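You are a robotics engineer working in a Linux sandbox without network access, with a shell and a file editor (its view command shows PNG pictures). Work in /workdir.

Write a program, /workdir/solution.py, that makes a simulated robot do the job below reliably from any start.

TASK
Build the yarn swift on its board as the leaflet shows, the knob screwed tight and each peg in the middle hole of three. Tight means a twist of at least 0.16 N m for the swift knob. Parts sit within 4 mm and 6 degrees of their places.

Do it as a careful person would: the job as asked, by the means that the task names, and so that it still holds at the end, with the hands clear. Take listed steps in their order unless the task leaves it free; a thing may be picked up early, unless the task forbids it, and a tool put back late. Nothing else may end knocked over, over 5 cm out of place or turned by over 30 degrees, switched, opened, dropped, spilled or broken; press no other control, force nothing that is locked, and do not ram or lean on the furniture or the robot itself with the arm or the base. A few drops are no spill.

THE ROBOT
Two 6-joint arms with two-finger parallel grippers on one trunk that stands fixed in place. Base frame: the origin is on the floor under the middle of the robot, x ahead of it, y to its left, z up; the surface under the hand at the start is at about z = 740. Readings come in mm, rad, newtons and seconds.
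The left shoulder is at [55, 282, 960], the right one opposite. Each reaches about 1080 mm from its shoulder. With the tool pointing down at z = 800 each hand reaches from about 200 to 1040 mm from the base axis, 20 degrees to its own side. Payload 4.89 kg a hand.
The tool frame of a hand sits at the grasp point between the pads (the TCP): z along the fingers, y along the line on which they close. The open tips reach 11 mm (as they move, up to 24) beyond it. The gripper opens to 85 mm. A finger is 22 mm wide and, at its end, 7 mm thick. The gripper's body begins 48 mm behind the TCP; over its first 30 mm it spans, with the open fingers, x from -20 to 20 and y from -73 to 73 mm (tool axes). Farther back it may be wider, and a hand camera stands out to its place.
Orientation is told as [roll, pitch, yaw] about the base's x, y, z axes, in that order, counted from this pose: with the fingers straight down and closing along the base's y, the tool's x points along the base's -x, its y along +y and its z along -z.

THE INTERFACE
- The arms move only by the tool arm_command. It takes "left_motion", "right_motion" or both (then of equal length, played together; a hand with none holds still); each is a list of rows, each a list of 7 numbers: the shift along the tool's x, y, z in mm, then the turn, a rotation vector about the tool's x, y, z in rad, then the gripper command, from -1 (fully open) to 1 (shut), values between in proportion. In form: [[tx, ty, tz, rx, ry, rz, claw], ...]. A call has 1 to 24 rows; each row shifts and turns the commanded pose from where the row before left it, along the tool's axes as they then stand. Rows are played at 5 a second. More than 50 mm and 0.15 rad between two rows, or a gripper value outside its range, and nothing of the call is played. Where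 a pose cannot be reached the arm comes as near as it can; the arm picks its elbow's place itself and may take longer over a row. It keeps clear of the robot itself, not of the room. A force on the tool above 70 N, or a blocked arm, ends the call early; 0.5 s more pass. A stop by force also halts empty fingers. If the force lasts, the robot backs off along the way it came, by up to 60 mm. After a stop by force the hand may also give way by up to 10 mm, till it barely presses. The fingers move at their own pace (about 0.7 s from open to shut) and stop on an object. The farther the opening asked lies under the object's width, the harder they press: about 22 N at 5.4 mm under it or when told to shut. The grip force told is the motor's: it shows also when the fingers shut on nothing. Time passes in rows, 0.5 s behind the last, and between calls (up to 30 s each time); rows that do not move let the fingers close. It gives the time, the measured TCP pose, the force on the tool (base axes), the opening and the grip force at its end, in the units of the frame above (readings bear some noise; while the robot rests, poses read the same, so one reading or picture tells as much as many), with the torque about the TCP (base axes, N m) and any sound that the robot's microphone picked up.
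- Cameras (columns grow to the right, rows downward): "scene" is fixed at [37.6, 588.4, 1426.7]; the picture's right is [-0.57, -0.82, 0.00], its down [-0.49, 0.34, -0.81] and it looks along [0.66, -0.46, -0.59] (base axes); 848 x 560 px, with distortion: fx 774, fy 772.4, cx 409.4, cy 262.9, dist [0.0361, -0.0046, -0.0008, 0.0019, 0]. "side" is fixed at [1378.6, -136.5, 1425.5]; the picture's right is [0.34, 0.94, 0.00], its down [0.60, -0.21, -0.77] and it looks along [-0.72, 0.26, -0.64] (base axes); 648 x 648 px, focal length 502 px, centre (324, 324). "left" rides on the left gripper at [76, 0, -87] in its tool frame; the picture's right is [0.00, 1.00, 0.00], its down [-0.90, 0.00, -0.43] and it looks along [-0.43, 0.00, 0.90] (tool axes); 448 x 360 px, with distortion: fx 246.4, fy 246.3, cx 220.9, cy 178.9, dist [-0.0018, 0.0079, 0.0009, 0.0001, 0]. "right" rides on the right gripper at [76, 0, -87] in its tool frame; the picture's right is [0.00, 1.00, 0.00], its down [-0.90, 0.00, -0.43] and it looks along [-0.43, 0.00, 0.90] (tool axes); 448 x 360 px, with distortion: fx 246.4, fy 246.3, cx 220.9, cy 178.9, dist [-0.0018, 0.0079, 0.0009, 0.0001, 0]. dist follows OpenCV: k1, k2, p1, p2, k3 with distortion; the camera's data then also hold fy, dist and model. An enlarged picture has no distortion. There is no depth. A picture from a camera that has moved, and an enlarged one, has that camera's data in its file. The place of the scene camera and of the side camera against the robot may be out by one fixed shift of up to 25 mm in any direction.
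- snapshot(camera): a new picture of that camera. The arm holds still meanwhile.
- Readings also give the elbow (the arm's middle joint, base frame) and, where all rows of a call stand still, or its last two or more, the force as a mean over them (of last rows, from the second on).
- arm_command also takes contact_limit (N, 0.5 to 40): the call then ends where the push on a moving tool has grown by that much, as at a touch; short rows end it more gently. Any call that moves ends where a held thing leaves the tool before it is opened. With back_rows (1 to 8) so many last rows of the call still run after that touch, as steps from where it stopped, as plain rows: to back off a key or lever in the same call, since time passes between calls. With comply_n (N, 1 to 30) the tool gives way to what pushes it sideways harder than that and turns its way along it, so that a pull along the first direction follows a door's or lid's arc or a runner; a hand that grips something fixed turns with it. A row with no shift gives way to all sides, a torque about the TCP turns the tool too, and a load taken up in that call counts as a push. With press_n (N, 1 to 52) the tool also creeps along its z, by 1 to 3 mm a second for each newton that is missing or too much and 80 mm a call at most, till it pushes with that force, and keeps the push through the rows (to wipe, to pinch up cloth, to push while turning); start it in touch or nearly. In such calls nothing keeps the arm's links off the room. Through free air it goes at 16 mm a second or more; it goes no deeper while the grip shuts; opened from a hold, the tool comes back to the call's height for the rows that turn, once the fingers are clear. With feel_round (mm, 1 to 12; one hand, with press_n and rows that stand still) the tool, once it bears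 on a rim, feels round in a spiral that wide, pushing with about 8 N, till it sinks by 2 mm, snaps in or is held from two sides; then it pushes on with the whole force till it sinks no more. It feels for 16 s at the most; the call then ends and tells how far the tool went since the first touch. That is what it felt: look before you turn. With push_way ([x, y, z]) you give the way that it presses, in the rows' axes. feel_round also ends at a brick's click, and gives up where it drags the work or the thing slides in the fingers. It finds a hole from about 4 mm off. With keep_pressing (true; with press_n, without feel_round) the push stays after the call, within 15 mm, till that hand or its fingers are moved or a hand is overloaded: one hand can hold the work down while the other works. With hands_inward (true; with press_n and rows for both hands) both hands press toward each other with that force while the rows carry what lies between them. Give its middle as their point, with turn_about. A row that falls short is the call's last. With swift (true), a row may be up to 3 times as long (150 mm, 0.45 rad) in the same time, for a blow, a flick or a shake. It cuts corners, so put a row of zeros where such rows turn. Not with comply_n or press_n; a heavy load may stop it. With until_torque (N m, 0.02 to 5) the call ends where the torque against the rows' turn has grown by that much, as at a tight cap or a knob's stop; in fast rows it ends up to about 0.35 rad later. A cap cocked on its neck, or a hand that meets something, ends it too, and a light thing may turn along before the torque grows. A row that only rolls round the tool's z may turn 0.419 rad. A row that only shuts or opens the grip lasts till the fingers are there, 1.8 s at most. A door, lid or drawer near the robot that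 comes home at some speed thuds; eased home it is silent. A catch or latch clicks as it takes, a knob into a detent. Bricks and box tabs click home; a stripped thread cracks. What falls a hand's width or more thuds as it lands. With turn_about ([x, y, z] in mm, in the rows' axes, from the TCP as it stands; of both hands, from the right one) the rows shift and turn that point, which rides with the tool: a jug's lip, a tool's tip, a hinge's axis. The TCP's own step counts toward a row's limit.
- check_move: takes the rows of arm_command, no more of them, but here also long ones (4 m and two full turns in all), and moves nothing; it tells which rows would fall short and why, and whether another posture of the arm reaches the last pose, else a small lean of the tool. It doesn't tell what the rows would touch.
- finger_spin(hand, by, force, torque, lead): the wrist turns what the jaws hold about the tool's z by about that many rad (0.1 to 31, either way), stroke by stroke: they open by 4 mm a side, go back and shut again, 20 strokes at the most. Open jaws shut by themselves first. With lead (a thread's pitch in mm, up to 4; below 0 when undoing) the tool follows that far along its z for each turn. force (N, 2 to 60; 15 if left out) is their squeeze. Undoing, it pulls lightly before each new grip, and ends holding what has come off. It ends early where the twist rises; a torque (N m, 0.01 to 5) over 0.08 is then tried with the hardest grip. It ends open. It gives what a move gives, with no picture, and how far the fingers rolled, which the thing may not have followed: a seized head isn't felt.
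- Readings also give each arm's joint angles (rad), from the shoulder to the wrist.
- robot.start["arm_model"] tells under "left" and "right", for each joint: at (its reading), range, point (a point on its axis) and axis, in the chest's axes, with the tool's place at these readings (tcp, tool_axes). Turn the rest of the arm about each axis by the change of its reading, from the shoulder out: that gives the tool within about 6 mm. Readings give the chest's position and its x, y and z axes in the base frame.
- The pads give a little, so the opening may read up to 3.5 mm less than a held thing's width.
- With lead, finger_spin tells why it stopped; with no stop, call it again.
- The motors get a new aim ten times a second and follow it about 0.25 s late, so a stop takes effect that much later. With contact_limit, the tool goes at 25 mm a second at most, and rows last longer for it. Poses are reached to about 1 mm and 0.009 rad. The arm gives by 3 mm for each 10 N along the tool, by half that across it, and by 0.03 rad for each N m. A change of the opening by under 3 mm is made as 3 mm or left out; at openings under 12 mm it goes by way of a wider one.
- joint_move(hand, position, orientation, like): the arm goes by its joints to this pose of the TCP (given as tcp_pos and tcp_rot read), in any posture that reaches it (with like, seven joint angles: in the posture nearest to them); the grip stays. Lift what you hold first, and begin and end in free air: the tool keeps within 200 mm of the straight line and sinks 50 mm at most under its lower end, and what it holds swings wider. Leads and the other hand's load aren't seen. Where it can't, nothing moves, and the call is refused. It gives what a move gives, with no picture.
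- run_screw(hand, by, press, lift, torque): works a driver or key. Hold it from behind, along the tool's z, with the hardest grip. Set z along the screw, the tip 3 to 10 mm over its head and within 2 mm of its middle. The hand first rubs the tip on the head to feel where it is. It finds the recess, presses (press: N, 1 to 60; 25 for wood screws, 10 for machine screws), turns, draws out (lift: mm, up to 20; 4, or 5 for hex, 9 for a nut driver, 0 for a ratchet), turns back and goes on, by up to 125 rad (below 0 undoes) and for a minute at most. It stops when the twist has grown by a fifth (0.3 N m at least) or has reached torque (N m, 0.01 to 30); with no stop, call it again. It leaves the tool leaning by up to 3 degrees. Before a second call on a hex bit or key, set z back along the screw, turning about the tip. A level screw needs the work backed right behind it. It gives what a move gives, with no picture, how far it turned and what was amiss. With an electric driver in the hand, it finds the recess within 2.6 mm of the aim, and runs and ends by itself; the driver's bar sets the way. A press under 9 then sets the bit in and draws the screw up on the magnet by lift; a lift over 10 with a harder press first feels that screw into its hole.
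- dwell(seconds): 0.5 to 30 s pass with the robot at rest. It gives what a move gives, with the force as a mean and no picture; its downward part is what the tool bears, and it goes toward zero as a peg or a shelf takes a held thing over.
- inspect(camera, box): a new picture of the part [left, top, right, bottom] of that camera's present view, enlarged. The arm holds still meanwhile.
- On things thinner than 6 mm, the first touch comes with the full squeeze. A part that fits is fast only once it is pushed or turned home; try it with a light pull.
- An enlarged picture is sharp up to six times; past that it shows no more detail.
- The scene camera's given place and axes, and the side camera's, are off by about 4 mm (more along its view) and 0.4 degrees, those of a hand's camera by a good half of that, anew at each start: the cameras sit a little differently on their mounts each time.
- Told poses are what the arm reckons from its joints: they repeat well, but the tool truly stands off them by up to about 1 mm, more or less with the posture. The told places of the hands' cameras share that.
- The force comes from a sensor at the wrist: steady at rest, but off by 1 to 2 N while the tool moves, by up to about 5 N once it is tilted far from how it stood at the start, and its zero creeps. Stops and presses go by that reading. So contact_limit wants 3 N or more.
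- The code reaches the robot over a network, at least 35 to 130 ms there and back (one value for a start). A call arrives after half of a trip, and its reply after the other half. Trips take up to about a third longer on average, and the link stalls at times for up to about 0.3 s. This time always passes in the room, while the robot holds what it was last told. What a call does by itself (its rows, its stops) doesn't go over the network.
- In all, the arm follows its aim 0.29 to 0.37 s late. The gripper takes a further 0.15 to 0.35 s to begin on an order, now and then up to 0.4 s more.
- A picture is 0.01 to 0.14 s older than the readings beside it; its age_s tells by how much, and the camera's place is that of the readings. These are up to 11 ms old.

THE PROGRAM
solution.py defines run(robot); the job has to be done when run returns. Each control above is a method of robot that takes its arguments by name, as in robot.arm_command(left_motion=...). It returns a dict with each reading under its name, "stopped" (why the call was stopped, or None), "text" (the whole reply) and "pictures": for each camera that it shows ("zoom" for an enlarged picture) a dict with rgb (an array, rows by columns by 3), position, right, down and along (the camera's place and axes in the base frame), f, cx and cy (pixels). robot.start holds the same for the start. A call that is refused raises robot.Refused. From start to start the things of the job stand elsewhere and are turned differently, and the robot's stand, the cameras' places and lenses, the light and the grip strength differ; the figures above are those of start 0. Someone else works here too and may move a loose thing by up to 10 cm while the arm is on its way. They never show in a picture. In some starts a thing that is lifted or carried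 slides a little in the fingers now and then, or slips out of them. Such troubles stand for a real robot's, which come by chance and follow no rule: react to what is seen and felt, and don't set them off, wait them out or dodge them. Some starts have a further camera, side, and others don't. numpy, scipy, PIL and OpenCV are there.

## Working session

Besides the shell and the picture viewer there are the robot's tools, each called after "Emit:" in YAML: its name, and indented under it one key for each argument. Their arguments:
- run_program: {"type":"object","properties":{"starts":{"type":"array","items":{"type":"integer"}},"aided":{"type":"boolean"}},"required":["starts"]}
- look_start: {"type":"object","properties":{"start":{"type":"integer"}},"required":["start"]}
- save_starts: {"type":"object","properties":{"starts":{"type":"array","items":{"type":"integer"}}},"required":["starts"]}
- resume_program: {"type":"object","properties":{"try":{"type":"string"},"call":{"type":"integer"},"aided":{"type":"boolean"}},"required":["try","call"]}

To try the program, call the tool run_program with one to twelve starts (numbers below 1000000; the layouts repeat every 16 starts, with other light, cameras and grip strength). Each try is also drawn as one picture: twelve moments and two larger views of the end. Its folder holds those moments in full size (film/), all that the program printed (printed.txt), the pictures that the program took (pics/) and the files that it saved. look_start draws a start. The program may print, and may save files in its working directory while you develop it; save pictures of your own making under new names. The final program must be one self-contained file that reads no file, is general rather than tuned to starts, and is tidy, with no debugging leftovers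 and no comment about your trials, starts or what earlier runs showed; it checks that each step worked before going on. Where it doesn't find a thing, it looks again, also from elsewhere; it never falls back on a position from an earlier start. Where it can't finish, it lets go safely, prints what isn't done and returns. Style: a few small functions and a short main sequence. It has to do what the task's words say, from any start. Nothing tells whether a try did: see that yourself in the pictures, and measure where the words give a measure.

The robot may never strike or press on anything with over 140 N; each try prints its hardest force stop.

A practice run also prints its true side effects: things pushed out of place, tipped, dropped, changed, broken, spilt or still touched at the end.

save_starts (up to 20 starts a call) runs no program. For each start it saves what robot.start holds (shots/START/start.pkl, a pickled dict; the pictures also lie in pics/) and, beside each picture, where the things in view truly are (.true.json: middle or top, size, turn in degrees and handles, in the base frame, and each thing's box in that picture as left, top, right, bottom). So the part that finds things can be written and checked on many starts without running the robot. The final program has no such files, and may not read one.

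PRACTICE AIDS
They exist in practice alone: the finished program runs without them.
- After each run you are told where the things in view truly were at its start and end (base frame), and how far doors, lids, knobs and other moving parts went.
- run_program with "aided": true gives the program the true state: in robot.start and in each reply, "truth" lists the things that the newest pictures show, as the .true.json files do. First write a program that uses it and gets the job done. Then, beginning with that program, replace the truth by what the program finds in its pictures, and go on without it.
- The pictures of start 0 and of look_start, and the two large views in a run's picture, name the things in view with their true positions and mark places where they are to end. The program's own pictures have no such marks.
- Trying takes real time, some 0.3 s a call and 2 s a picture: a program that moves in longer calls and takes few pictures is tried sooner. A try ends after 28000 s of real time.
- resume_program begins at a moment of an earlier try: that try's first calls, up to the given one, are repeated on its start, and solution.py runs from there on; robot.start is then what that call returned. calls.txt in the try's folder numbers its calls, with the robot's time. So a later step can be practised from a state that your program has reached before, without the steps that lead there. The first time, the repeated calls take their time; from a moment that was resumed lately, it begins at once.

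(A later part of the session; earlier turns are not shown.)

```bash
cd /workdir && ls && ls src dev && wc -l src/*.py && cat src/a_head.py src/b_shapes.py
```

```text
__pycache__
chaos.sh
dev
final.py
mk.sh
mont.py
pics
runs
shots
solution.py
src
start0
summ.py
v
dev:
base.py
cal.pkl
chaos.py
drops.py
e1.py
e2.py
e3.py
e4.py
e5.py
e6.py
ed.py
lib.py
meas.py
n1.py
n2.py
n3.py
p1.py
p2.py
p3.py
p4.py
p5.py
t1.py
t2.py
t3.py
t4.py
t5.py
t6.py
t7.py
t8.py
t9.py
vlog.py
vlog2.py
wrap.py

src:
a_head.py
b_shapes.py
c_vision.py
d_hand.py
e_bench.py
f_find.py
g_steps.py
   70 src/a_head.py
  140 src/b_shapes.py
  159 src/c_vision.py
  133 src/d_hand.py
  217 src/e_bench.py
  111 src/f_find.py
  283 src/g_steps.py
 1113 total
"""Build the yarn swift: washer, pale arm, dark arm, knob, four pegs.

Each part is found by fitting its shape to the hand cameras' pictures, looked at again before
it is gripped and while it is held, and checked once it is in place.
Lengths are in mm, angles in degrees; a pose is a 4 x 4 matrix in the base frame.
"""
import collections
import functools
import itertools

import cv2
import numpy as np
from scipy.spatial import ConvexHull
from scipy.spatial.transform import Rotation

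X, Y, Z = np.eye(3)


class Trouble(Exception):
    """A step went wrong in a way that a fresh look and another try may mend."""


# ---------------------------------------------------------------- poses

def unit(v):
    return v / np.maximum(np.linalg.norm(v, axis=-1, keepdims=True), 1e-9)


def frame(rotation=np.eye(3), position=(0, 0, 0)):
    pose = np.eye(4)
    pose[:3, :3], pose[:3, 3] = rotation, position
    return pose


def shift(x=0, y=0, z=0):
    return frame(position=(x, y, z))


def turn(axis, degrees):
    return frame(Rotation.from_rotvec(np.radians(degrees) * np.asarray(axis)).as_matrix())


def inverse(pose):
    return frame(pose[:3, :3].T, -pose[:3, :3].T @ pose[:3, 3])


def carry(pose, points):
    return np.asarray(points, float) @ pose[:3, :3].T + pose[:3, 3]


def angle(a, b):
    return np.degrees(np.arccos(np.clip(unit(a) @ unit(b), -1, 1)))


def distance(a, b):
    return np.linalg.norm(a[:3, 3] - b[:3, 3])


def heading_of(pose):
    return np.degrees(np.arctan2(pose[1, 0], pose[0, 0]))


def swing(a, b):
    """The least turn that takes direction a to direction b."""
    return turn(unit(np.cross(a, b) + 1e-7 * X), angle(a, b))


def spin_of(pose):
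    return Rotation.from_matrix(pose[:3, :3]).as_rotvec()


# ---------------------------------------------------------------- shapes

class Solid:
    """A convex piece of one tint, or a hole's mouth: its faces, and points along its edges."""

    def __init__(self, corners, tint, hollow=False):
        self.corners, self.tint, self.hollow = np.array(corners, float), tint, hollow
        self.middle = self.corners.mean(0)
        self.radius = np.linalg.norm(self.corners - self.middle, axis=1).max()
        hull = ConvexHull(self.corners)
        self.faces = np.unique(hull.equations.round(3), axis=0)
        edges = []
        for i, k in itertools.product(range(len(hull.simplices)), range(3)):
            j = hull.neighbors[i, k]
            one, other = hull.equations[[i, j], :3]
            if j > i and one @ other < 0.99999:
                a, b = self.corners[np.delete(hull.simplices[i], k)]
                count = round(np.linalg.norm(b - a) / 1.5 + 0.2)
                edges += [(a + (b - a) * (n + 0.5) / count, unit(b - a), one, other) for n in range(count)]
        self.points, self.tangents, *self.sides = np.array(edges).transpose(1, 0, 2)

    def outline(self, eye):
        """Points of the silhouette seen from eye, and the way off the material at each."""
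        rays = self.points - eye
        one, other = ((rays * side).sum(1) < 0 for side in self.sides)
        on = one != other
        out = unit(np.cross(self.tangents[on], rays[on]))
        out *= np.sign((out * (self.points[on] - self.middle)).sum(1, keepdims=True))
        return self.points[on], -out if self.hollow else out

    def touches(self, points):
        return (points @ self.faces[:, :3].T + self.faces[:, 3]).max(1) < (-np.inf if self.hollow else 0.1)

    def hides(self, eye, points, margin=0.0):
        """Which points lie behind this piece, grown by margin, as seen from eye."""
        rays, centre = unit(points - eye), self.middle - eye
        near = (centre @ centre - (rays @ centre) ** 2 < self.radius ** 2) & (not self.hollow)
        rate = rays[near] @ self.faces[:, :3].T
        depth = (margin - self.faces @ [*eye, 1]) / np.where(abs(rate) < 1e-9, 1e-9, rate)
        enter = np.where(rate < 0, depth, 0).max(1)
        leave = np.where(rate >= 0, depth, np.inf).min(1)
        near[near] = (enter < leave) & (enter < np.linalg.norm(points[near] - eye, axis=1) - 1)
        return near


def block(xs, ys, zs, tint=None):
    return Solid(list(itertools.product(xs, ys, zs)), tint)


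def turned(profile, tint=None, sides=24, x=0, hollow=False):
    """A round piece about z, from (radius, height) pairs."""
    around = np.arange(sides) * 2 * np.pi / sides
    return Solid([(x + r * np.cos(a), r * np.sin(a), z) for r, z in profile for a in around], tint, hollow)


def bore(radius, z, tint, x=0):
    return turned([(radius, z - 0.02), (radius, z + 0.02)], tint, 20, x, hollow=True)


def swift_arm(tint, notch_up):
    middle = (-9, 0) if notch_up else (0, 9)
    bars = [block((14.2 * s, 210 * s), (-14, 14), (-9, 9), tint) for s in (1, -1)]
    holes = [bore(4.3, 8, tint, s * x) for x in (110, 150, 190) for s in (1, -1)]
    return [*bars, block((-14.2, 14.2), (-14, 14), middle, tint), bore(5.4, middle[1] - 1, tint), *holes]


def pad(side):
    corner = [(7 + 4 * np.cos(a), 7 + 4 * np.sin(a)) for a in np.linspace(0, np.pi / 2, 4)]
    rim = [(s * x, z) for x, z in [*corner, (11, -26.5)] for s in (1, -1)]
    return Solid([(x, side * y, z) for x, z in rim for y in (42.6, 44.1)], 'black')


# The loose parts, about their middles, standing as they do in the finished swift.
WASHER = [turned([(20, -5), (20, 5)], 'white', 48), bore(5.3, 4, 'white')]
PALE_ARM = swift_arm('pale', notch_up=True)
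DARK_ARM = swift_arm('dark', notch_up=False)
KNOB = [turned([(9, -2), (15.4, 0), (15.8, 13), (13, 16)], 'black', 32),
        turned([(8.7, -16), (8.7, -2)], 'pale'), bore(3, -16, 'pale')]
PEG = [turned([(6.4, 30), (9, 34.7), (9, 39.2), (7.8, 41.5), (4, 43.5)], 'purple'),
       turned([(6.75, -25), (6.3, 32)], 'purple'),
       turned([(8, -27.5), (8, -21), (6.7, -19)], 'purple'),
       turned([(3, -43.7), (4, -42.7), (4, -26)], 'pale', 16)]

# The base and its board, about the foot of the spindle's axis, x away from the robot.
BASE = [turned([(79.85, 0), (79.85, 15.4), (74, 22)], 'pale', 96),
        turned([(5, 22), (5, 50)]), turned([(3, 50), (3, 63)])]
FIXTURES = [piece for s in (1, -1) for piece in (block((-89, 19), (256 * s, 284 * s), (0, 18), 'teal'),
                                                 block((82 * s, 90 * s), (-13, 13), (0, 8), 'teal'),
                                                 block((-13, 13), (82 * s, 90 * s), (0, 8), 'teal'))]
BOARD_THICKNESS = 12
SLAB = [block((-215, 115), (-340, 340), (-BOARD_THICKNESS, 0))]
LEAFLET_ROOM = [block((x, 500), (y, 600), (0, z)) for x, y, z in ((160, 50, 60), (185, 50, 140), (235, -10, 270))]

PADS = [pad(1), pad(-1)]


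def tip_length(opening):
    """How far the fingertips reach beyond the TCP."""
    return np.sqrt(57 ** 2 - (opening / 2 - 6) ** 2) - 32.7


@functools.lru_cache
def gripper(opening):
    """The hand in its tool frame, as boxes and as a cloud of points."""
    half, tip = opening / 2, tip_length(opening)
    boxes = [((-21, 21), (-74, 74), (-78, -47)), ((-42, 42), (-66, 66), (-170, -78)),
             ((42, 100), (-26, 26), (-125, -74))]
    for s in (1, -1):
        boxes += [((-7, 7), (s * half, s * (half + 7.5)), (tip - 3, tip)),
                  ((-11, 11), (s * half, s * (half + 7.5)), (tip - 38, tip - 2)),
                  ((-11, 11), (s * (half + 7), s * (half + 14)), (tip - 38, tip - 13)),
                  ((-20, 20), (s * (half + 1), s * (half + 30)), (-48, tip - 36))]
    cloud = [point for box in boxes
             for point in itertools.product(*(np.linspace(a, b, int(abs(b - a) / 9) + 2) for a, b in box))]
    return [block(*box) for box in boxes[:1] + boxes[3:]], np.array(cloud)


class Relief:
    """The height of the bench at every spot, in cells of 2 mm, with each thing widened by margin."""

    def __init__(self, things, table, margin=2):
        heights = np.full((900, 700), table, np.float32)
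        pieces = [carry(pose, solid.corners) for solids, pose in things for solid in solids if not solid.hollow]
        for corners in sorted(pieces, key=lambda corners: corners[:, 2].max()):
            cv2.fillConvexPoly(heights, cv2.convexHull(self.cells(corners)), float(corners[:, 2].max()))
        self.heights = cv2.dilate(heights, np.ones((margin + 1, margin + 1)))

    @staticmethod
    def cells(points):
        return np.clip(np.rint(points[:, :2] / 2) + (0, 450), 0, (699, 899)).astype(np.int32)

    def under(self, points):
        """The points of the surface straight below these."""
        column, row = self.cells(points).T
        return np.column_stack([points[:, :2], self.heights[row, column]])

    def headroom(self, points):
        return (points - self.under(points))[:, 2].min()
```

```bash
cd /workdir && cat src/c_vision.py src/d_hand.py
```

```text
# ---------------------------------------------------------------- seeing

HUES = {'pale': (68, 24), 'dark': (34, 20), 'purple': (-58, 35), 'teal': (178, 25)}


def likeness(rgb, tint):
    """How much each colour looks like the tint, from 0 to 1, in light or in shade."""
    light = rgb.mean(-1)
    red, green, blue = np.moveaxis(np.log(rgb + 6), -1, 0)
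    chroma = red - green + 1j * (green - blue)
    vivid = np.clip((abs(chroma) - 0.1) / 0.18, 0, 1)
    if tint == 'white':
        return light / 255 * (1 - vivid)
    if tint == 'black':
        return np.clip(1.2 - light / 130, 0, 1) * np.clip(1.6 - 2 * abs(chroma), 0, 1)
    hue, spread = HUES[tint]
    off_hue = (np.angle(chroma, deg=True) - hue + 180) % 360 - 180
    return vivid * np.exp(-(off_hue / spread) ** 2)


class View:
    """An undistorted picture with its camera's pose and the things known to stand in the way."""

    def __init__(self, picture, camera, screens=()):
        self.rgb = cv2.GaussianBlur(picture['rgb'].astype(np.float32), (0, 0), 0.8)
        self.focal, self.centre = picture['f'], np.array([picture['cx'], picture['cy']])
        self.camera, self.eye, self.screens = camera, camera[:3, 3], list(screens)

    def pixels(self, points):
        local = carry(inverse(self.camera), points)
        return (self.centre + self.focal * local[..., :2] / np.maximum(local[..., 2:], 1)).astype(np.float32)

    def read(self, image, points):
        at = self.pixels(points)
        return cv2.remap(image, at[..., 0], at[..., 1], cv2.INTER_LINEAR, borderMode=cv2.BORDER_REPLICATE)

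    def grain(self, points):
        """The size of a pixel at these points."""
        return (points - self.eye) @ self.camera[:3, 2] / self.focal

    def shows(self, points, shape=None):
        """Which of these points of a shape are in the picture and not behind another thing."""
        at = self.pixels(points)
        seen = ((at > 3) & (at < np.array(self.rgb.shape[1::-1]) - 4)).all(1)
        for solids, pose in self.screens:
            eye, local = carry(inverse(pose), self.eye), carry(inverse(pose), points)
            for solid in solids if solids is not shape else []:
                seen[seen] = ~solid.hides(eye, local[seen])
        return seen


def outline(solids, pose, eye, shows=None):
    """The shape's edges as seen from eye: points, ways off the material, tints, and weights.

    The weights give small pieces and holes a fair say beside long edges.
    """
    eye = carry(inverse(pose), eye)
    tinted = [solid for solid in solids if solid.tint]
    points, outs = zip(*(solid.outline(eye) for solid in tinted))
    owner = np.repeat(np.arange(len(tinted)), [len(line) for line in points])
    points, outs = np.vstack(points), np.vstack(outs)
    keep = shows(carry(pose, points), solids) if shows else np.ones(len(points), bool)
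    holes = np.array([solid.hollow for solid in tinted])[owner]
    for solid in solids:
        test = keep & np.array([other is not solid for other in tinted])[owner]
        seam = solid.touches(points[test]) & ~holes[test]
        keep[test] = ~seam & ~solid.hides(eye, points[test] + 0.3 * outs[test], -0.7)
    owner = owner[keep]
    weights = 1 / np.sqrt(np.bincount(owner)[owner] + 10)
    tints = np.array([solid.tint for solid in tinted])[owner]
    return carry(pose, points[keep]), outs[keep] @ pose[:3, :3].T, tints, weights


def edges(view, points, outs, tints, reach):
    """How far off each outline point the picture's edge lies, and how clear it is (0 to 1)."""
    grain = view.grain(points)
    step = np.maximum(grain * 0.7, reach / 14)
    ticks = np.arange(-20, 21)
    colours = view.read(view.rgb, points[:, None] + (step[:, None] * ticks)[..., None] * outs[:, None])
    like = np.zeros(colours.shape[:2])
    for tint in set(tints):
        like[tints == tint] = likeness(colours[tints == tint], tint)
    jump = np.linalg.norm(colours[:, 5:-3] - colours[:, 3:-5], axis=2)
    contrast = np.linalg.norm(colours[:, 7:-1] - colours[:, 1:-7], axis=2) / (colours[:, 4:-4].mean(2) + 25)
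    clear = np.tanh(contrast / 0.25) * np.sqrt(like[:, :-8] * (1 - 0.8 * like[:, 8:]))
    peak = (jump[:, 1:-1] >= jump[:, :-2]) & (jump[:, 1:-1] > jump[:, 2:])
    offset = step[:, None] * ticks[5:-5]
    near = np.exp(-(offset / np.maximum(reach, 2 * grain)[:, None]) ** 2)
    best = (peak * (clear * np.sqrt(jump))[:, 1:-1] * near).argmax(1)
    row = np.arange(len(points))
    before, top, after = (jump[row, best + n] for n in range(3))
    fine = np.clip((after - before) / (2 * np.maximum(2 * top - before - after, 1e-6)), -1, 1)
    return offset[row, best] + fine * step, clear[row, best + 1] * peak[row, best]


def fit(solids, pose, view, reach=5.0, slack=(5, 5, 5, 6, 6, 6), axes=np.eye(3)):
    """Pull the shape onto the picture's edges. Gives its pose and the share of its outline found.

    slack is how far it may be from the pose given, along and about axes.
    """
    to_axes = np.kron(np.eye(2), axes.T)
    stiffness = to_axes.T / np.array([*slack[:3], *np.radians(slack[3:])]) ** 2 @ to_axes
    moved = np.zeros(6)
    for reach in np.geomspace(reach, 0.7, 7):
        points, outs, tints, weights = outline(solids, pose, view.eye, view.shows)
        if len(points) < 20:
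            return pose, 0.0
        gap, clear = edges(view, points, outs, tints, reach)
        lever, grain = np.hstack([outs, np.cross(points - pose[:3, 3], outs)]), view.grain(points)
        noise, change = 0.2 * reach + 0.7 * grain, np.zeros(6)
        for width in (4, 2, 1, 1):
            trust = 2.5 * weights * clear / (1 + ((gap - lever @ change) / (width * noise)) ** 2) ** 2 / noise ** 2
            change = np.linalg.solve(lever.T * trust @ lever + stiffness, lever.T @ (trust * gap) - stiffness @ moved)
        moved += change
        pose = frame(Rotation.from_rotvec(change[3:]).as_matrix() @ pose[:3, :3], pose[:3, 3] + change[:3])
    found = np.clip(clear / 0.3, 0, 1) * (abs(gap - lever @ change) < 0.35 + grain)
    return pose, np.average(found, weights=weights)


def best_fit(solids, guesses, view, enough=0.93, **how):
    best = None, -1.0
    for guess in guesses:
        best = max(best, fit(solids, guess, view, **how), key=lambda result: result[1])
        if best[1] >= enough:
            break
    return best


def search(solids, rests, ground, view):
    """Where the picture's colours suggest the shape, as (score, pose) pairs.

    rests are the poses in which it can lie on the origin; ground holds the points that it may lie on.
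    """
    maps = {solid.tint: likeness(view.rgb, solid.tint) for solid in solids if solid.tint}
    inked = cv2.dilate(maps[solids[0].tint], np.ones((7, 7))) > 0.3
    ground = ground[view.shows(ground + rests[0][:3, 3])]
    ground = ground[inked[tuple(view.pixels(ground + rests[0][:3, 3]).astype(int).T[::-1])]]
    patch_size = max(120, 4 * solids[0].radius)
    patches, patch_of = np.unique(ground[:, :2] // patch_size, axis=0, return_inverse=True)
    results = []
    for patch, rest in itertools.product(range(len(patches)), rests):
        spots = ground[patch_of.ravel() == patch]
        middle = spots.mean(0)
        points, outs, tints, weights = outline(solids, shift(*middle) @ rest, view.eye)
        for count in (16, 110):
            picks = np.searchsorted(weights.cumsum(), (np.arange(count) + 0.5) / count * weights.sum())
            score = np.zeros(len(spots))
            for tint in set(tints[picks]):
                pick = picks[tints[picks] == tint]
                probes = (spots - middle)[:, None] + points[pick]
                inner, outer = (view.read(maps[tint], probes + way * outs[pick]) for way in (-3.5, 3.5))
                score += (inner - outer).sum(1) / count
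            order = np.argsort(-score)[:250]
            spots, score = spots[order], score[order]
        apart = np.flatnonzero(np.linalg.norm(spots - spots[0], axis=1) > 30)
        results += [(score[n], shift(*spots[n]) @ rest) for n in [0, *apart[:1]]]
    return results


# ---------------------------------------------------------------- the hands

OPEN = 85
WRIST_BALL = np.array([(x, y, -np.sqrt(46 ** 2 - x * x - y * y))
                       for x, y in itertools.product(range(-44, 45, 11), repeat=2) if np.hypot(x, y) < 46])


def camera_pose(picture):
    return frame(np.column_stack([picture[key] for key in ('right', 'down', 'along')]), picture['position'])


class Hand:
    """One arm with its gripper and camera. load is the kind of part it holds, at pose held in the tool."""

    def __init__(self, robot, name):
        self.robot, self.name, self.side = robot, name, 1 if name == 'left' else -1
        self.shoulder = np.add(robot.start['chest position'], robot.start['arm_model'][name]['point'][0])
        self.home = shift(450, 420 * self.side, 1100) @ turn(Y, 180)
        self.lens = robot.start['pictures'][name]
        self.note(robot.start)
        self.mount = self.told_mount = inverse(self.pose) @ camera_pose(self.lens)
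        self.opening, self.load, self.held = OPEN, None, None

    def note(self, reply):
        rotation = Rotation.from_euler('xyz', reply[f'{self.name}_tcp_rot']).as_matrix()
        self.pose = frame(rotation, reply[f'{self.name}_tcp_pos']) @ turn(Y, 180)
        self.width, self.twist = reply[f'{self.name}_gripper_width'], reply[f'{self.name}_moment'][2]

    def joints(self, position, pointing):
        """Where the three wrist joints stand, from the tool backward."""
        last = position - 242 * pointing
        dx, dy, _ = (last - self.shoulder).T
        heading = np.arctan2(dy, dx) + self.side * np.arcsin(134 / np.hypot(dx, dy))
        across = np.transpose([-np.sin(heading), np.cos(heading), 0 * heading])
        middle = last - 100 * unit(np.cross(pointing, across))
        return last, middle, middle + self.side * 134 * across

    def strain(self, poses):
        """How awkward each of these tool poses is for the arm; infinite where it can't take it."""
        x, y, z, position = np.moveaxis(poses[:, :3], 2, 0)
        last, middle, first = self.joints(position, z)
        stretch = np.linalg.norm(first - self.shoulder, axis=1)
        roll = np.degrees(np.arccos((x * unit(middle - last)).sum(1).clip(-1, 1)))
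        askew = abs((z * unit(middle - first)).sum(1))
        cost = (stretch / 300 + np.maximum(stretch - 795, 0) / 15 + (roll / 150) ** 2
                + angle(z, -Z) / 30 + 3 * abs(y[:, 2]))
        return np.where((stretch < 814.5) & (roll < 168) & (askew < 0.85), cost, np.inf)

    def posture(self, pose):
        """A tool pose as its place, the way it points and the roll of the last joint."""
        last, middle, _ = self.joints(pose[:3, 3], pose[:3, 2])
        x, y, _ = (middle - last) @ pose[:3, :3]
        return np.array([*pose[:3, 3], *pose[:3, 2], np.arctan2(-y, x)])

    def pose_in(self, posture):
        """The tool pose of a posture, drawn in toward the shoulder if it is out of reach."""
        position, z = posture[:3], unit(posture[3:6])
        for _ in range(4):
            last, middle, first = self.joints(position, z)
            excess = max(np.linalg.norm(first - self.shoulder) - 815.5, 0)
            position = position - excess * unit((first - self.shoulder) * (1, 1, 0))
        x = carry(turn(z, np.degrees(posture[6])), unit(middle - last))
        return frame(np.column_stack([x, np.cross(z, x), z]), position)

    def line(self, start, end):
        """Tool poses from one posture to another."""
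        span = np.linalg.norm((end - start) / (35, 35, 35, 0.12, 0.12, 0.12, 0.13))
        return [self.pose_in(posture) for posture in np.linspace(start, end, int(span) + 2)]

    def body(self, pose, opening):
        """Points of the gripper, the wrist and the forearm's end, with the tool at pose."""
        last, middle, first = self.joints(pose[:3, 3], pose[:3, 2])
        chain = [last + 60 * pose[:3, 2], last, middle, first, first + 200 * unit(self.shoulder - first)]
        centres = np.vstack([np.linspace(a, b, 4) for a, b in itertools.pairwise(chain)])
        return np.vstack([carry(pose, gripper(round(opening))[1]), *(centres[:, None] + WRIST_BALL)])

    def play(self, poses, stride=40, **guard):
        """Take the tool through these poses. Tells whether it was stopped on the way."""
        rows, claw = [], 1 - 2 * self.opening / OPEN
        for start, end in itertools.pairwise([self.pose, *poses, poses[-1]]):
            step, spin = (inverse(start) @ end)[:3, 3], spin_of(inverse(start) @ end)
            count = int(max(np.linalg.norm(step) / stride, np.linalg.norm(spin) / 0.148)) + 1
            rows += [[*Rotation.from_rotvec(-spin * n / count).apply(step / count), *spin / count, claw]
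                     for n in range(count)]
        for n in range(0, len(rows), 24):
            reply = self.robot.arm_command(**{f'{self.name}_motion': np.array(rows[n:n + 24]).tolist()}, **guard)
            self.note(reply)
            if reply['stopped']:
                return True
        return False

    def move(self, *poses, stride=40):
        if self.play(poses, stride) or distance(self.pose, poses[-1]) > 12:
            raise Trouble(f'the {self.name} hand was stopped on its way')

    def glide(self, goal):
        self.move(*self.line(self.posture(self.pose), self.posture(goal))[1:])

    def jaws(self, opening):
        self.opening = opening
        self.play([self.pose])

    def burden(self):
        """The shape and pose of what the hand holds, as a list of one or none."""
        return [(self.load.solids, self.pose @ self.held)] if self.load else []

    def holding(self):
        self.play([self.pose])
        return self.load is not None and self.width > self.load.width / 3

    def look(self, points=None, screens=()):
        """A view through the hand's camera, enlarged to take in these points."""
        size = np.array(self.lens['rgb'].shape[1::-1])
        at = np.array([0 * size, size]) if points is None else View(self.lens, self.pose @ self.mount).pixels(points)
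        low, high = np.clip([at.min(0) - 8, at.max(0) + 8], 0, size)
        half = size / 2 * max(*(high - low) / size, 1 / 6)
        middle = np.clip((low + high) / 2, half, size - half)
        box = np.rint([*middle - half, *middle + half]).astype(int).tolist()
        picture = self.robot.inspect(camera=self.name, box=box)['pictures']['zoom']
        self.pose = camera_pose(picture) @ inverse(self.told_mount)
        return View(picture, self.pose @ self.mount, [(gripper(round(self.width))[0], self.pose), *screens])

    def calibrate(self):
        """Correct the camera's place on the hand by where it sees the open pads. Tells if it saw them."""
        view = self.look(carry(self.pose, np.vstack([solid.corners for solid in PADS])))
        view.screens = []
        guesses = [self.pose @ shift(*offset) for offset in itertools.product((-2, 2), (-2, 2), (-3, 0, 3))]
        pads, _ = best_fit(PADS, guesses, view, enough=0.97, reach=3, slack=(4, 4, 4, 0.2, 0.2, 0.2))
        pads, score = fit(PADS, pads, view, reach=1, slack=(3, 3, 3, 0.2, 0.2, 0.2))
        if score > 0.85:
            self.mount = inverse(pads) @ view.camera
        return score > 0.85
```

```bash
cd /workdir && cat src/e_bench.py src/f_find.py
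```

```text
# ---------------------------------------------------------------- the bench

WORK_AREA = shift(800, 0, 750)
VIEWPOINTS = [(x, y * s, z, yaw * s) for x, y, z, yaw in
              ((-175, 190, 440, 0), (-60, 260, 340, -70), (-110, 70, 300, 25)) for s in (1, -1)]
MEETING_PLACE = shift(590, 0, 930)
KNOB_HOME = shift(z=67)
STAND_OFF = 45
HOVER = 14
DEPTHS = (13, 6, 3, 1)
LEANS = sorted({s * lean for s in (1, -1) for lean in (0, 5, 10, 15, 25, 35, 45, 65, 90, 115, 135, 140, 150)})


class Kind:
    """A sort of part. loose holds where they were seen, seats the places on the swift still to fill.

    entry is how far above its seat it first meets the swift. It is gripped across one of the widths
    at one of the spots, and can lie tipped over by one of the tilts.
    """

    def __init__(self, name, solids, seats, entry, widths, spots, tilts=(0,)):
        self.name, self.solids, self.seats, self.entry, self.loose = name, solids, seats, entry, []
        self.widths, self.width, self.opening, self.tilts = widths, widths[0], widths[0] + 16, tilts
        self.points = np.vstack([solid.points[::3] for solid in solids])
        self.round = np.ptp(self.points[:, 0]) < 100
        rolls = [0] if self.round else sorted({s * tilt % 360 for tilt in tilts for s in (1, -1)})
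        leans = [lean for lean in LEANS if abs(lean) < 50 + self.round * max(tilts)]
        choices = list(itertools.product(spots, rolls, leans, DEPTHS))
        self.grips = np.array([shift(*spot) @ turn(X, roll) @ turn(Y, 180 + lean)
                               @ shift(z=depth - tip_length(self.width)) for spot, roll, lean, depth in choices])
        self.weakness = [6 / (depth + 2) + spots.index(spot) / 4 for spot, _, _, depth in choices]

    def rests(self, step, tilts=()):
        """The poses in which it can lie on the origin, step degrees apart."""
        return [shift(z=-carry(turn(X, tilt), self.points)[:, 2].min()) @ turn(Z, yaw) @ turn(X, tilt)
                for tilt in (*self.tilts, *tilts)
                for yaw in range(0, 360 if tilt % 180 else 1 if self.round else 180, step)]

    def stances(self, pose):
        """The poses in which it looks the same as in this one, and offers the jaws a level grip."""
        if self.round:
            pose = pose @ turn(Z, np.degrees(np.arctan2(pose[2, 1], pose[2, 0])))
        step = 4 if self.round and abs(pose[2, 2]) > 0.95 else 180
        return np.array([pose @ turn(Z, spin) for spin in range(0, 360, step)])

    def nearest_stance(self, pose, like):
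        """The same place as pose, turned about the part's axis to be as near to like as it can."""
        if self.round:
            return frame((swing(like[:3, 2], pose[:3, 2]) @ like)[:3, :3], pose[:3, 3])
        return pose @ turn(Z, 0 if pose[:3, 0] @ like[:3, 0] > 0 else 180)


def parts_list():
    """The parts in the leaflet's order."""
    arm_spots = [(x, 0, 0) for x in (32, -32, 45, -45)]
    peg_seats = [turn(Z, yaw) @ shift(150, 0, 77.5) for yaw in (0, 90, -90, 180)]
    return [Kind('washer', WASHER, [shift(z=27)], 41, [40.3], [(0, 0, 0)]),
            Kind('pale arm', PALE_ARM, [shift(z=41) @ turn(Z, 90)], 31, [28, 18], arm_spots, (0, 90, 180)),
            Kind('dark arm', DARK_ARM, [shift(z=41)], 22, [28, 18], arm_spots, (0, 90, 180)),
            Kind('knob', KNOB, [shift(z=75)], 4, [31.4], [(0, 0, 5)], (0, 66, 180)),
            Kind('peg', PEG, peg_seats, 16, [17.6], [(0, 0, 37)], (0, 89))]


class Bench:
    """What is known of the scene: the board, the swift as built so far, the loose parts and the hands."""

    def __init__(self, robot):
        self.hands = [Hand(robot, 'left'), Hand(robot, 'right')]
        self.kinds, self.built = parts_list(), list(BASE)
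        self.board = self.swift = WORK_AREA
        self.viewpoints = itertools.cycle(VIEWPOINTS)

    def other(self, hand):
        return self.hands[hand is self.hands[0]]

    def screens(self):
        """What may hide a part from a camera."""
        return [(FIXTURES, self.board), (self.built, self.swift), *self.hands[0].burden(), *self.hands[1].burden()]

    def empty_seats(self):
        return [kind for kind in self.kinds for _ in kind.seats]

    def build_in(self, kind, pose):
        """Count the part at pose as a piece of the swift from now on."""
        seat = kind.seats.pop(0)
        kind.loose = [other for other in kind.loose if distance(other, pose) > 20]
        if not kind.round:
            self.swift = self.swift @ turn(Z, (heading_of(pose) - heading_of(self.swift @ seat) + 90) % 180 - 90)
        seat = KNOB_HOME if kind.solids is KNOB else seat
        self.built += [Solid(carry(seat, solid.corners), solid.tint, solid.hollow) for solid in kind.solids]

    def relief(self, *more, margin=2, but=None):
        loose = [(kind.solids, pose) for kind in self.kinds for pose in kind.loose if pose is not but]
        things = [(SLAB + FIXTURES + LEAFLET_ROOM, self.board), (self.built, self.swift), *loose, *more]
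        return Relief(things, self.board[2, 3] - BOARD_THICKNESS, margin)

    def route(self, hand, goal):
        """The lowest way up, across and down to goal that keeps clear of everything."""
        def room(relief, pose):
            load = carry(pose @ hand.held, hand.load.points) if hand.load else np.empty((0, 3))
            return relief.headroom(np.vstack([hand.body(pose, max(hand.width, hand.opening)), load]))

        tight, wide = (self.relief(*self.other(hand).burden(), margin=margin) for margin in (2, 20))
        start, end = hand.posture(hand.pose), hand.posture(goal)
        for height in min(start[2], end[2]) + np.arange(0, 400, 20):
            above = [np.array([*posture[:2], max(posture[2], height), *posture[3:]]) for posture in (start, end)]
            up, across, down = hand.line(start, above[0]), hand.line(*above), hand.line(end, above[1])
            if (all(room(wide, pose) > 15 for pose in across) and
                    all(room(tight, pose) > min(room(tight, leg[0]), 3) - 1 for leg in (up, down) for pose in leg)):
                return up[1:] + across + down[::-1]
        raise Trouble(f'there is no clear way for the {hand.name} hand')

    def travel(self, hand, goal):
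        """Take one hand to goal, with the other out of its way unless it holds something."""
        other = self.other(hand)
        if not other.load and distance(other.pose, other.home) > 30:
            other.move(*self.route(other, other.home))
        hand.move(*self.route(hand, goal))

    def next_viewpoint(self):
        """Take a hand to the next of the places from which the board is surveyed."""
        x, y, z, yaw = next(self.viewpoints)
        hand = self.hands[y < 0]
        self.travel(hand, hand.pose_in(hand.posture(self.board @ shift(x, y, z) @ turn(Z, yaw) @ turn(Y, 170))))
        return hand


# ---------------------------------------------------------------- choosing a grip

Plan = collections.namedtuple('Plan', 'cost hand grip start goal')


def effort(hand, tools, kind):
    """The strain of gripping at each tool pose, with the way in and the way out."""
    ways = tools, tools @ shift(z=-STAND_OFF), shift(z=kind.entry + HOVER) @ tools
    return np.max([hand.strain(poses) for poses in ways], axis=0)


def holds(bench, kind, pose, choices):
    """For each (hand, grip number) that can hold a part at pose: its cost and the part's stance."""
    tight, wide = bench.relief((kind.solids, pose)), bench.relief(margin=10, but=pose)
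    closing, backed = shift(z=tip_length(kind.width) - tip_length(kind.opening)), shift(z=-STAND_OFF)
    stances, ways = kind.stances(pose), {}
    for hand, number in choices:
        tools, best = stances @ kind.grips[number], np.inf
        costs = effort(hand, tools, kind)
        for n in np.argsort(costs):
            if costs[n] >= best:
                break
            if tight.headroom(carry(tools[n] @ closing, gripper(round(kind.opening))[1])) > 1.5:
                body = np.vstack([hand.body(tools[n] @ offset, kind.opening) for offset in (closing, backed)])
                cost = costs[n] + max(-wide.headroom(body), 0) / 15
                if cost < best and tight.headroom(body) > 1.5:
                    best, ways[hand, number] = cost, (cost, stances[n])
    return ways


def transfers(kind, here, there):
    """The plans that take a part from one place to another in a single grip."""
    return [Plan(here[way][0] + there[way][0] + kind.weakness[way[1]], way[0], kind.grips[way[1]],
                 here[way][1], there[way][1]) for way in here if way in there]


def free_places(bench, kind):
    """Poses on the board in which a part could be set down."""
    relief = bench.relief(margin=8)
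    spots = [(-120, 0), (-180, 0), (-140, 150), (-140, -150), (40, 170), (40, -170)]
    rests = kind.rests(45, tilts=[100] if kind.solids is KNOB else [])
    poses = [bench.board @ shift(*spot) @ rest for spot in spots for rest in rests]
    return [pose for pose in poses if relief.headroom(carry(pose, kind.points)) > -1]


def roll_of(grip):
    """How far round an arm a grip comes from: 0 from its top, 180 from its underside."""
    return abs(np.degrees(np.arctan2(grip[1, 2], -grip[2, 2])))


def choose(bench, kind):
    """The best plan to take a loose part to the next seat, or else to where it can be gripped better.

    The plan for an arm that has rolled over has no goal: it has to change hands first.
    """
    every = list(itertools.product(bench.hands, range(len(kind.grips))))
    sighted = [(hand, n) for hand, n in every
               if angle(kind.grips[n, :3, 2], -Z) < 50 and np.hypot(*(kind.grips[n] @ hand.mount)[:2, 3]) > 40]
    seat = holds(bench, kind, bench.swift @ kind.seats[0], sighted)
    plans = [plan for pose in kind.loose for plan in transfers(kind, holds(bench, kind, pose, seat), seat)]
    here = {} if plans else holds(bench, kind, kind.loose[0], every)
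    if here and not kind.round and kind.loose[0][2, 2] < 0.7:
        plans = [plan._replace(goal=None) for plan in transfers(kind, here, here)]
    elif here:
        for place in free_places(bench, kind):
            there = transfers(kind, here, holds(bench, kind, place, here))
            onward = there and transfers(kind, holds(bench, kind, place, seat), seat)
            rest = min((plan.cost for plan in onward), default=30 + angle(place[:3, 2], Z))
            plans += [plan._replace(cost=plan.cost + rest) for plan in there]
    if not plans:
        raise Trouble(f'the {kind.name} lies where no hand can grip it')
    return min(plans, key=lambda plan: plan.cost)


def choose_meeting(bench, giver):
    """The plan for the other hand to grip the held arm in mid-air, a quarter turn nearer to its top."""
    kind, taker, given = giver.load, bench.other(giver), inverse(giver.held)
    across = MEETING_PLACE @ turn(Z, 90 * giver.side * np.sign(given[0, 3]))
    grips = [grip for grip in kind.grips[1::len(DEPTHS)]
             if abs(grip[0, 2]) < 0.01 and 70 < roll_of(given) - roll_of(grip) < 110]
    options = []
    for pose, grip in itertools.product([across @ turn(X, roll) for roll in (45, 135, 225, 315)], grips):
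        seats = kind.stances(bench.swift @ kind.seats[0])
        goal = seats[effort(taker, seats @ grip, kind).argmin()] if roll_of(grip) < 45 else None
        for stance in kind.stances(pose):
            if (stance @ grip)[1, 3] * taker.side > 40:
                cost = effort(giver, pose @ given[None], kind) + effort(taker, stance @ grip[None], kind)
                options.append((Plan(cost[0], taker, grip, stance, goal), pose @ given))
    return min(options, key=lambda option: option[0].cost)

# ---------------------------------------------------------------- finding things

def grid(xs, ys, step):
    return np.mgrid[slice(*xs, step), slice(*ys, step), 0:1].reshape(3, -1).T


def nudged(pose, *steps):
    """The pose itself, and then the same shifted by each step to all four sides."""
    return [pose] + [shift(*step * way) @ pose for step in steps for way in (X, Y, -X, -Y)]


def levelled(pose, height):
    return shift(*pose[:2, 3], height) @ turn(Z, heading_of(pose))


def calibrate(bench):
    """Measure where each camera sits on its hand; elsewhere, if the pads don't show from here."""
    for _ in VIEWPOINTS:
        if all(hand.mount is not hand.told_mount or hand.calibrate() for hand in bench.hands):
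            return
        bench.next_viewpoint()
    raise Trouble('a camera does not show its pads')


def find_board(bench):
    """Find the base among the board's fixtures, from afar and then from close by."""
    shape, hand = BASE + FIXTURES, bench.next_viewpoint()
    view = hand.look()
    results = search(shape, [turn(Z, yaw) for yaw in range(-30, 31, 5)],
                     carry(WORK_AREA, grid((-300, 300), (-350, 350), 4)), view)
    guesses = [pose for _, pose in sorted(results, key=lambda result: -result[0])[:6]]
    board, score = best_fit(shape, guesses, view, reach=12, slack=(15, 15, 10, 0.3, 0.3, 5))
    if score < 0.6:
        raise Trouble('the board is not seen')
    bench.board = bench.swift = levelled(board, board[2, 3])
    hand = bench.hands[int(board[1, 3] < 0)]
    bench.travel(hand, hand.pose_in(hand.posture(bench.board @ shift(-30, 0, 135) @ turn(Y, 180))))
    base, score = fit(shape, bench.board, hand.look(), reach=8, slack=(6, 6, 6, 0.3, 0.3, 0.3))
    if score < 0.6:
        raise Trouble('the base is not between its stops')
    bench.board = bench.swift = levelled(base, base[2, 3])


def sight_swift(bench, view, spread):
    """Bring the swift's pose up to date; its cross may have spun by spread either way."""
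    level = levelled(bench.swift, bench.board[2, 3])
    guesses = [level @ turn(Z, yaw) for yaw in sorted(range(-spread, spread + 1, 3), key=abs)]
    pose, score = best_fit(bench.built, guesses, view, enough=0.8, reach=4, slack=(1, 1, 0.7, 0.7, 0.7, 3))
    if score < 0.55:
        raise Trouble('the swift does not look as it should')
    bench.swift = pose


def sight(bench, hand, kind, pose):
    """Where a part that should be at pose truly is, seen from close by."""
    view = hand.look(carry(pose, kind.points), bench.screens())
    pose, score = best_fit(kind.solids, nudged(pose, 6), view, enough=0.8, reach=5, slack=(5, 5, 1, 2, 2, 3))
    if score < 0.55:
        raise Trouble(f'the {kind.name} is not where it should be')
    return pose


def examine(bench, hand, kind, guesses):
    """A part's pose from an enlarged picture, if it is near one of the guesses; it may lie on something else."""
    view = hand.look(np.vstack([carry(pose, kind.points) for pose in guesses]), bench.screens())
    pose, score = best_fit(kind.solids, guesses, view, enough=0.97, reach=7, slack=(8, 8, 1, 5, 5, 5))
    if score < 0.95:
        free, better = best_fit(kind.solids, [pose, *guesses], view, enough=0.95, reach=10,
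                                slack=(8, 8, 25, 15, 15, 15), axes=view.camera[:3, :3])
        if better > score + 0.05:
            pose, score = free, better
    seen, whole = (len(outline(kind.solids, pose, view.eye, shows)[0]) for shows in (view.shows, None))
    return pose if score > 0.7 and seen > whole / 2 else None


def spot(bench, hand, view, kind, found):
    """Add to found the parts of this kind that the view shows."""
    relief = Relief([(SLAB + BASE[:1] + LEAFLET_ROOM[1:], bench.board)], bench.board[2, 3] - BOARD_THICKNESS, 0)
    ground = relief.under(carry(bench.board, grid((-300, 340), (-500, 500), 3)))
    results = search(kind.solids, kind.rests(24 if kind.round else 3), ground[ground[:, 2] < bench.board[2, 3] + 50], view)
    hints = [pose for score, pose in sorted(results, key=lambda result: -result[0]) if score > 0.15]
    if kind is bench.empty_seats()[0]:
        hints.insert(0, bench.swift @ kind.seats[0])
    tried = list(found)
    for hint in hints:
        if len(found) == len(kind.seats) or len(tried) > len(found) + 3:
            break
        if all(distance(hint, pose) > 2 * kind.width for pose in tried):
            tried.append(hint)
            pose = examine(bench, hand, kind, [pose for pose in hints if distance(hint, pose) < 2 * kind.width][:18])
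            if pose is not None and all(distance(pose, other) > 12 for other in found):
                found.append(pose)


def survey(bench):
    """Look from one place after another till every part that is still loose has been seen."""
    found = {kind: [] for kind in bench.empty_seats()}
    for _ in VIEWPOINTS:
        hand = bench.next_viewpoint()
        view = hand.look(None, bench.screens())
        if not bench.kinds[1].seats:
            sight_swift(bench, view, 90)
            view.screens[1:] = bench.screens()
        for kind, poses in found.items():
            if len(poses) < len(kind.seats):
                spot(bench, hand, view, kind, poses)
        if all(len(poses) == len(kind.seats) for kind, poses in found.items()):
            break
    for kind, poses in found.items():
        kind.loose = poses
```

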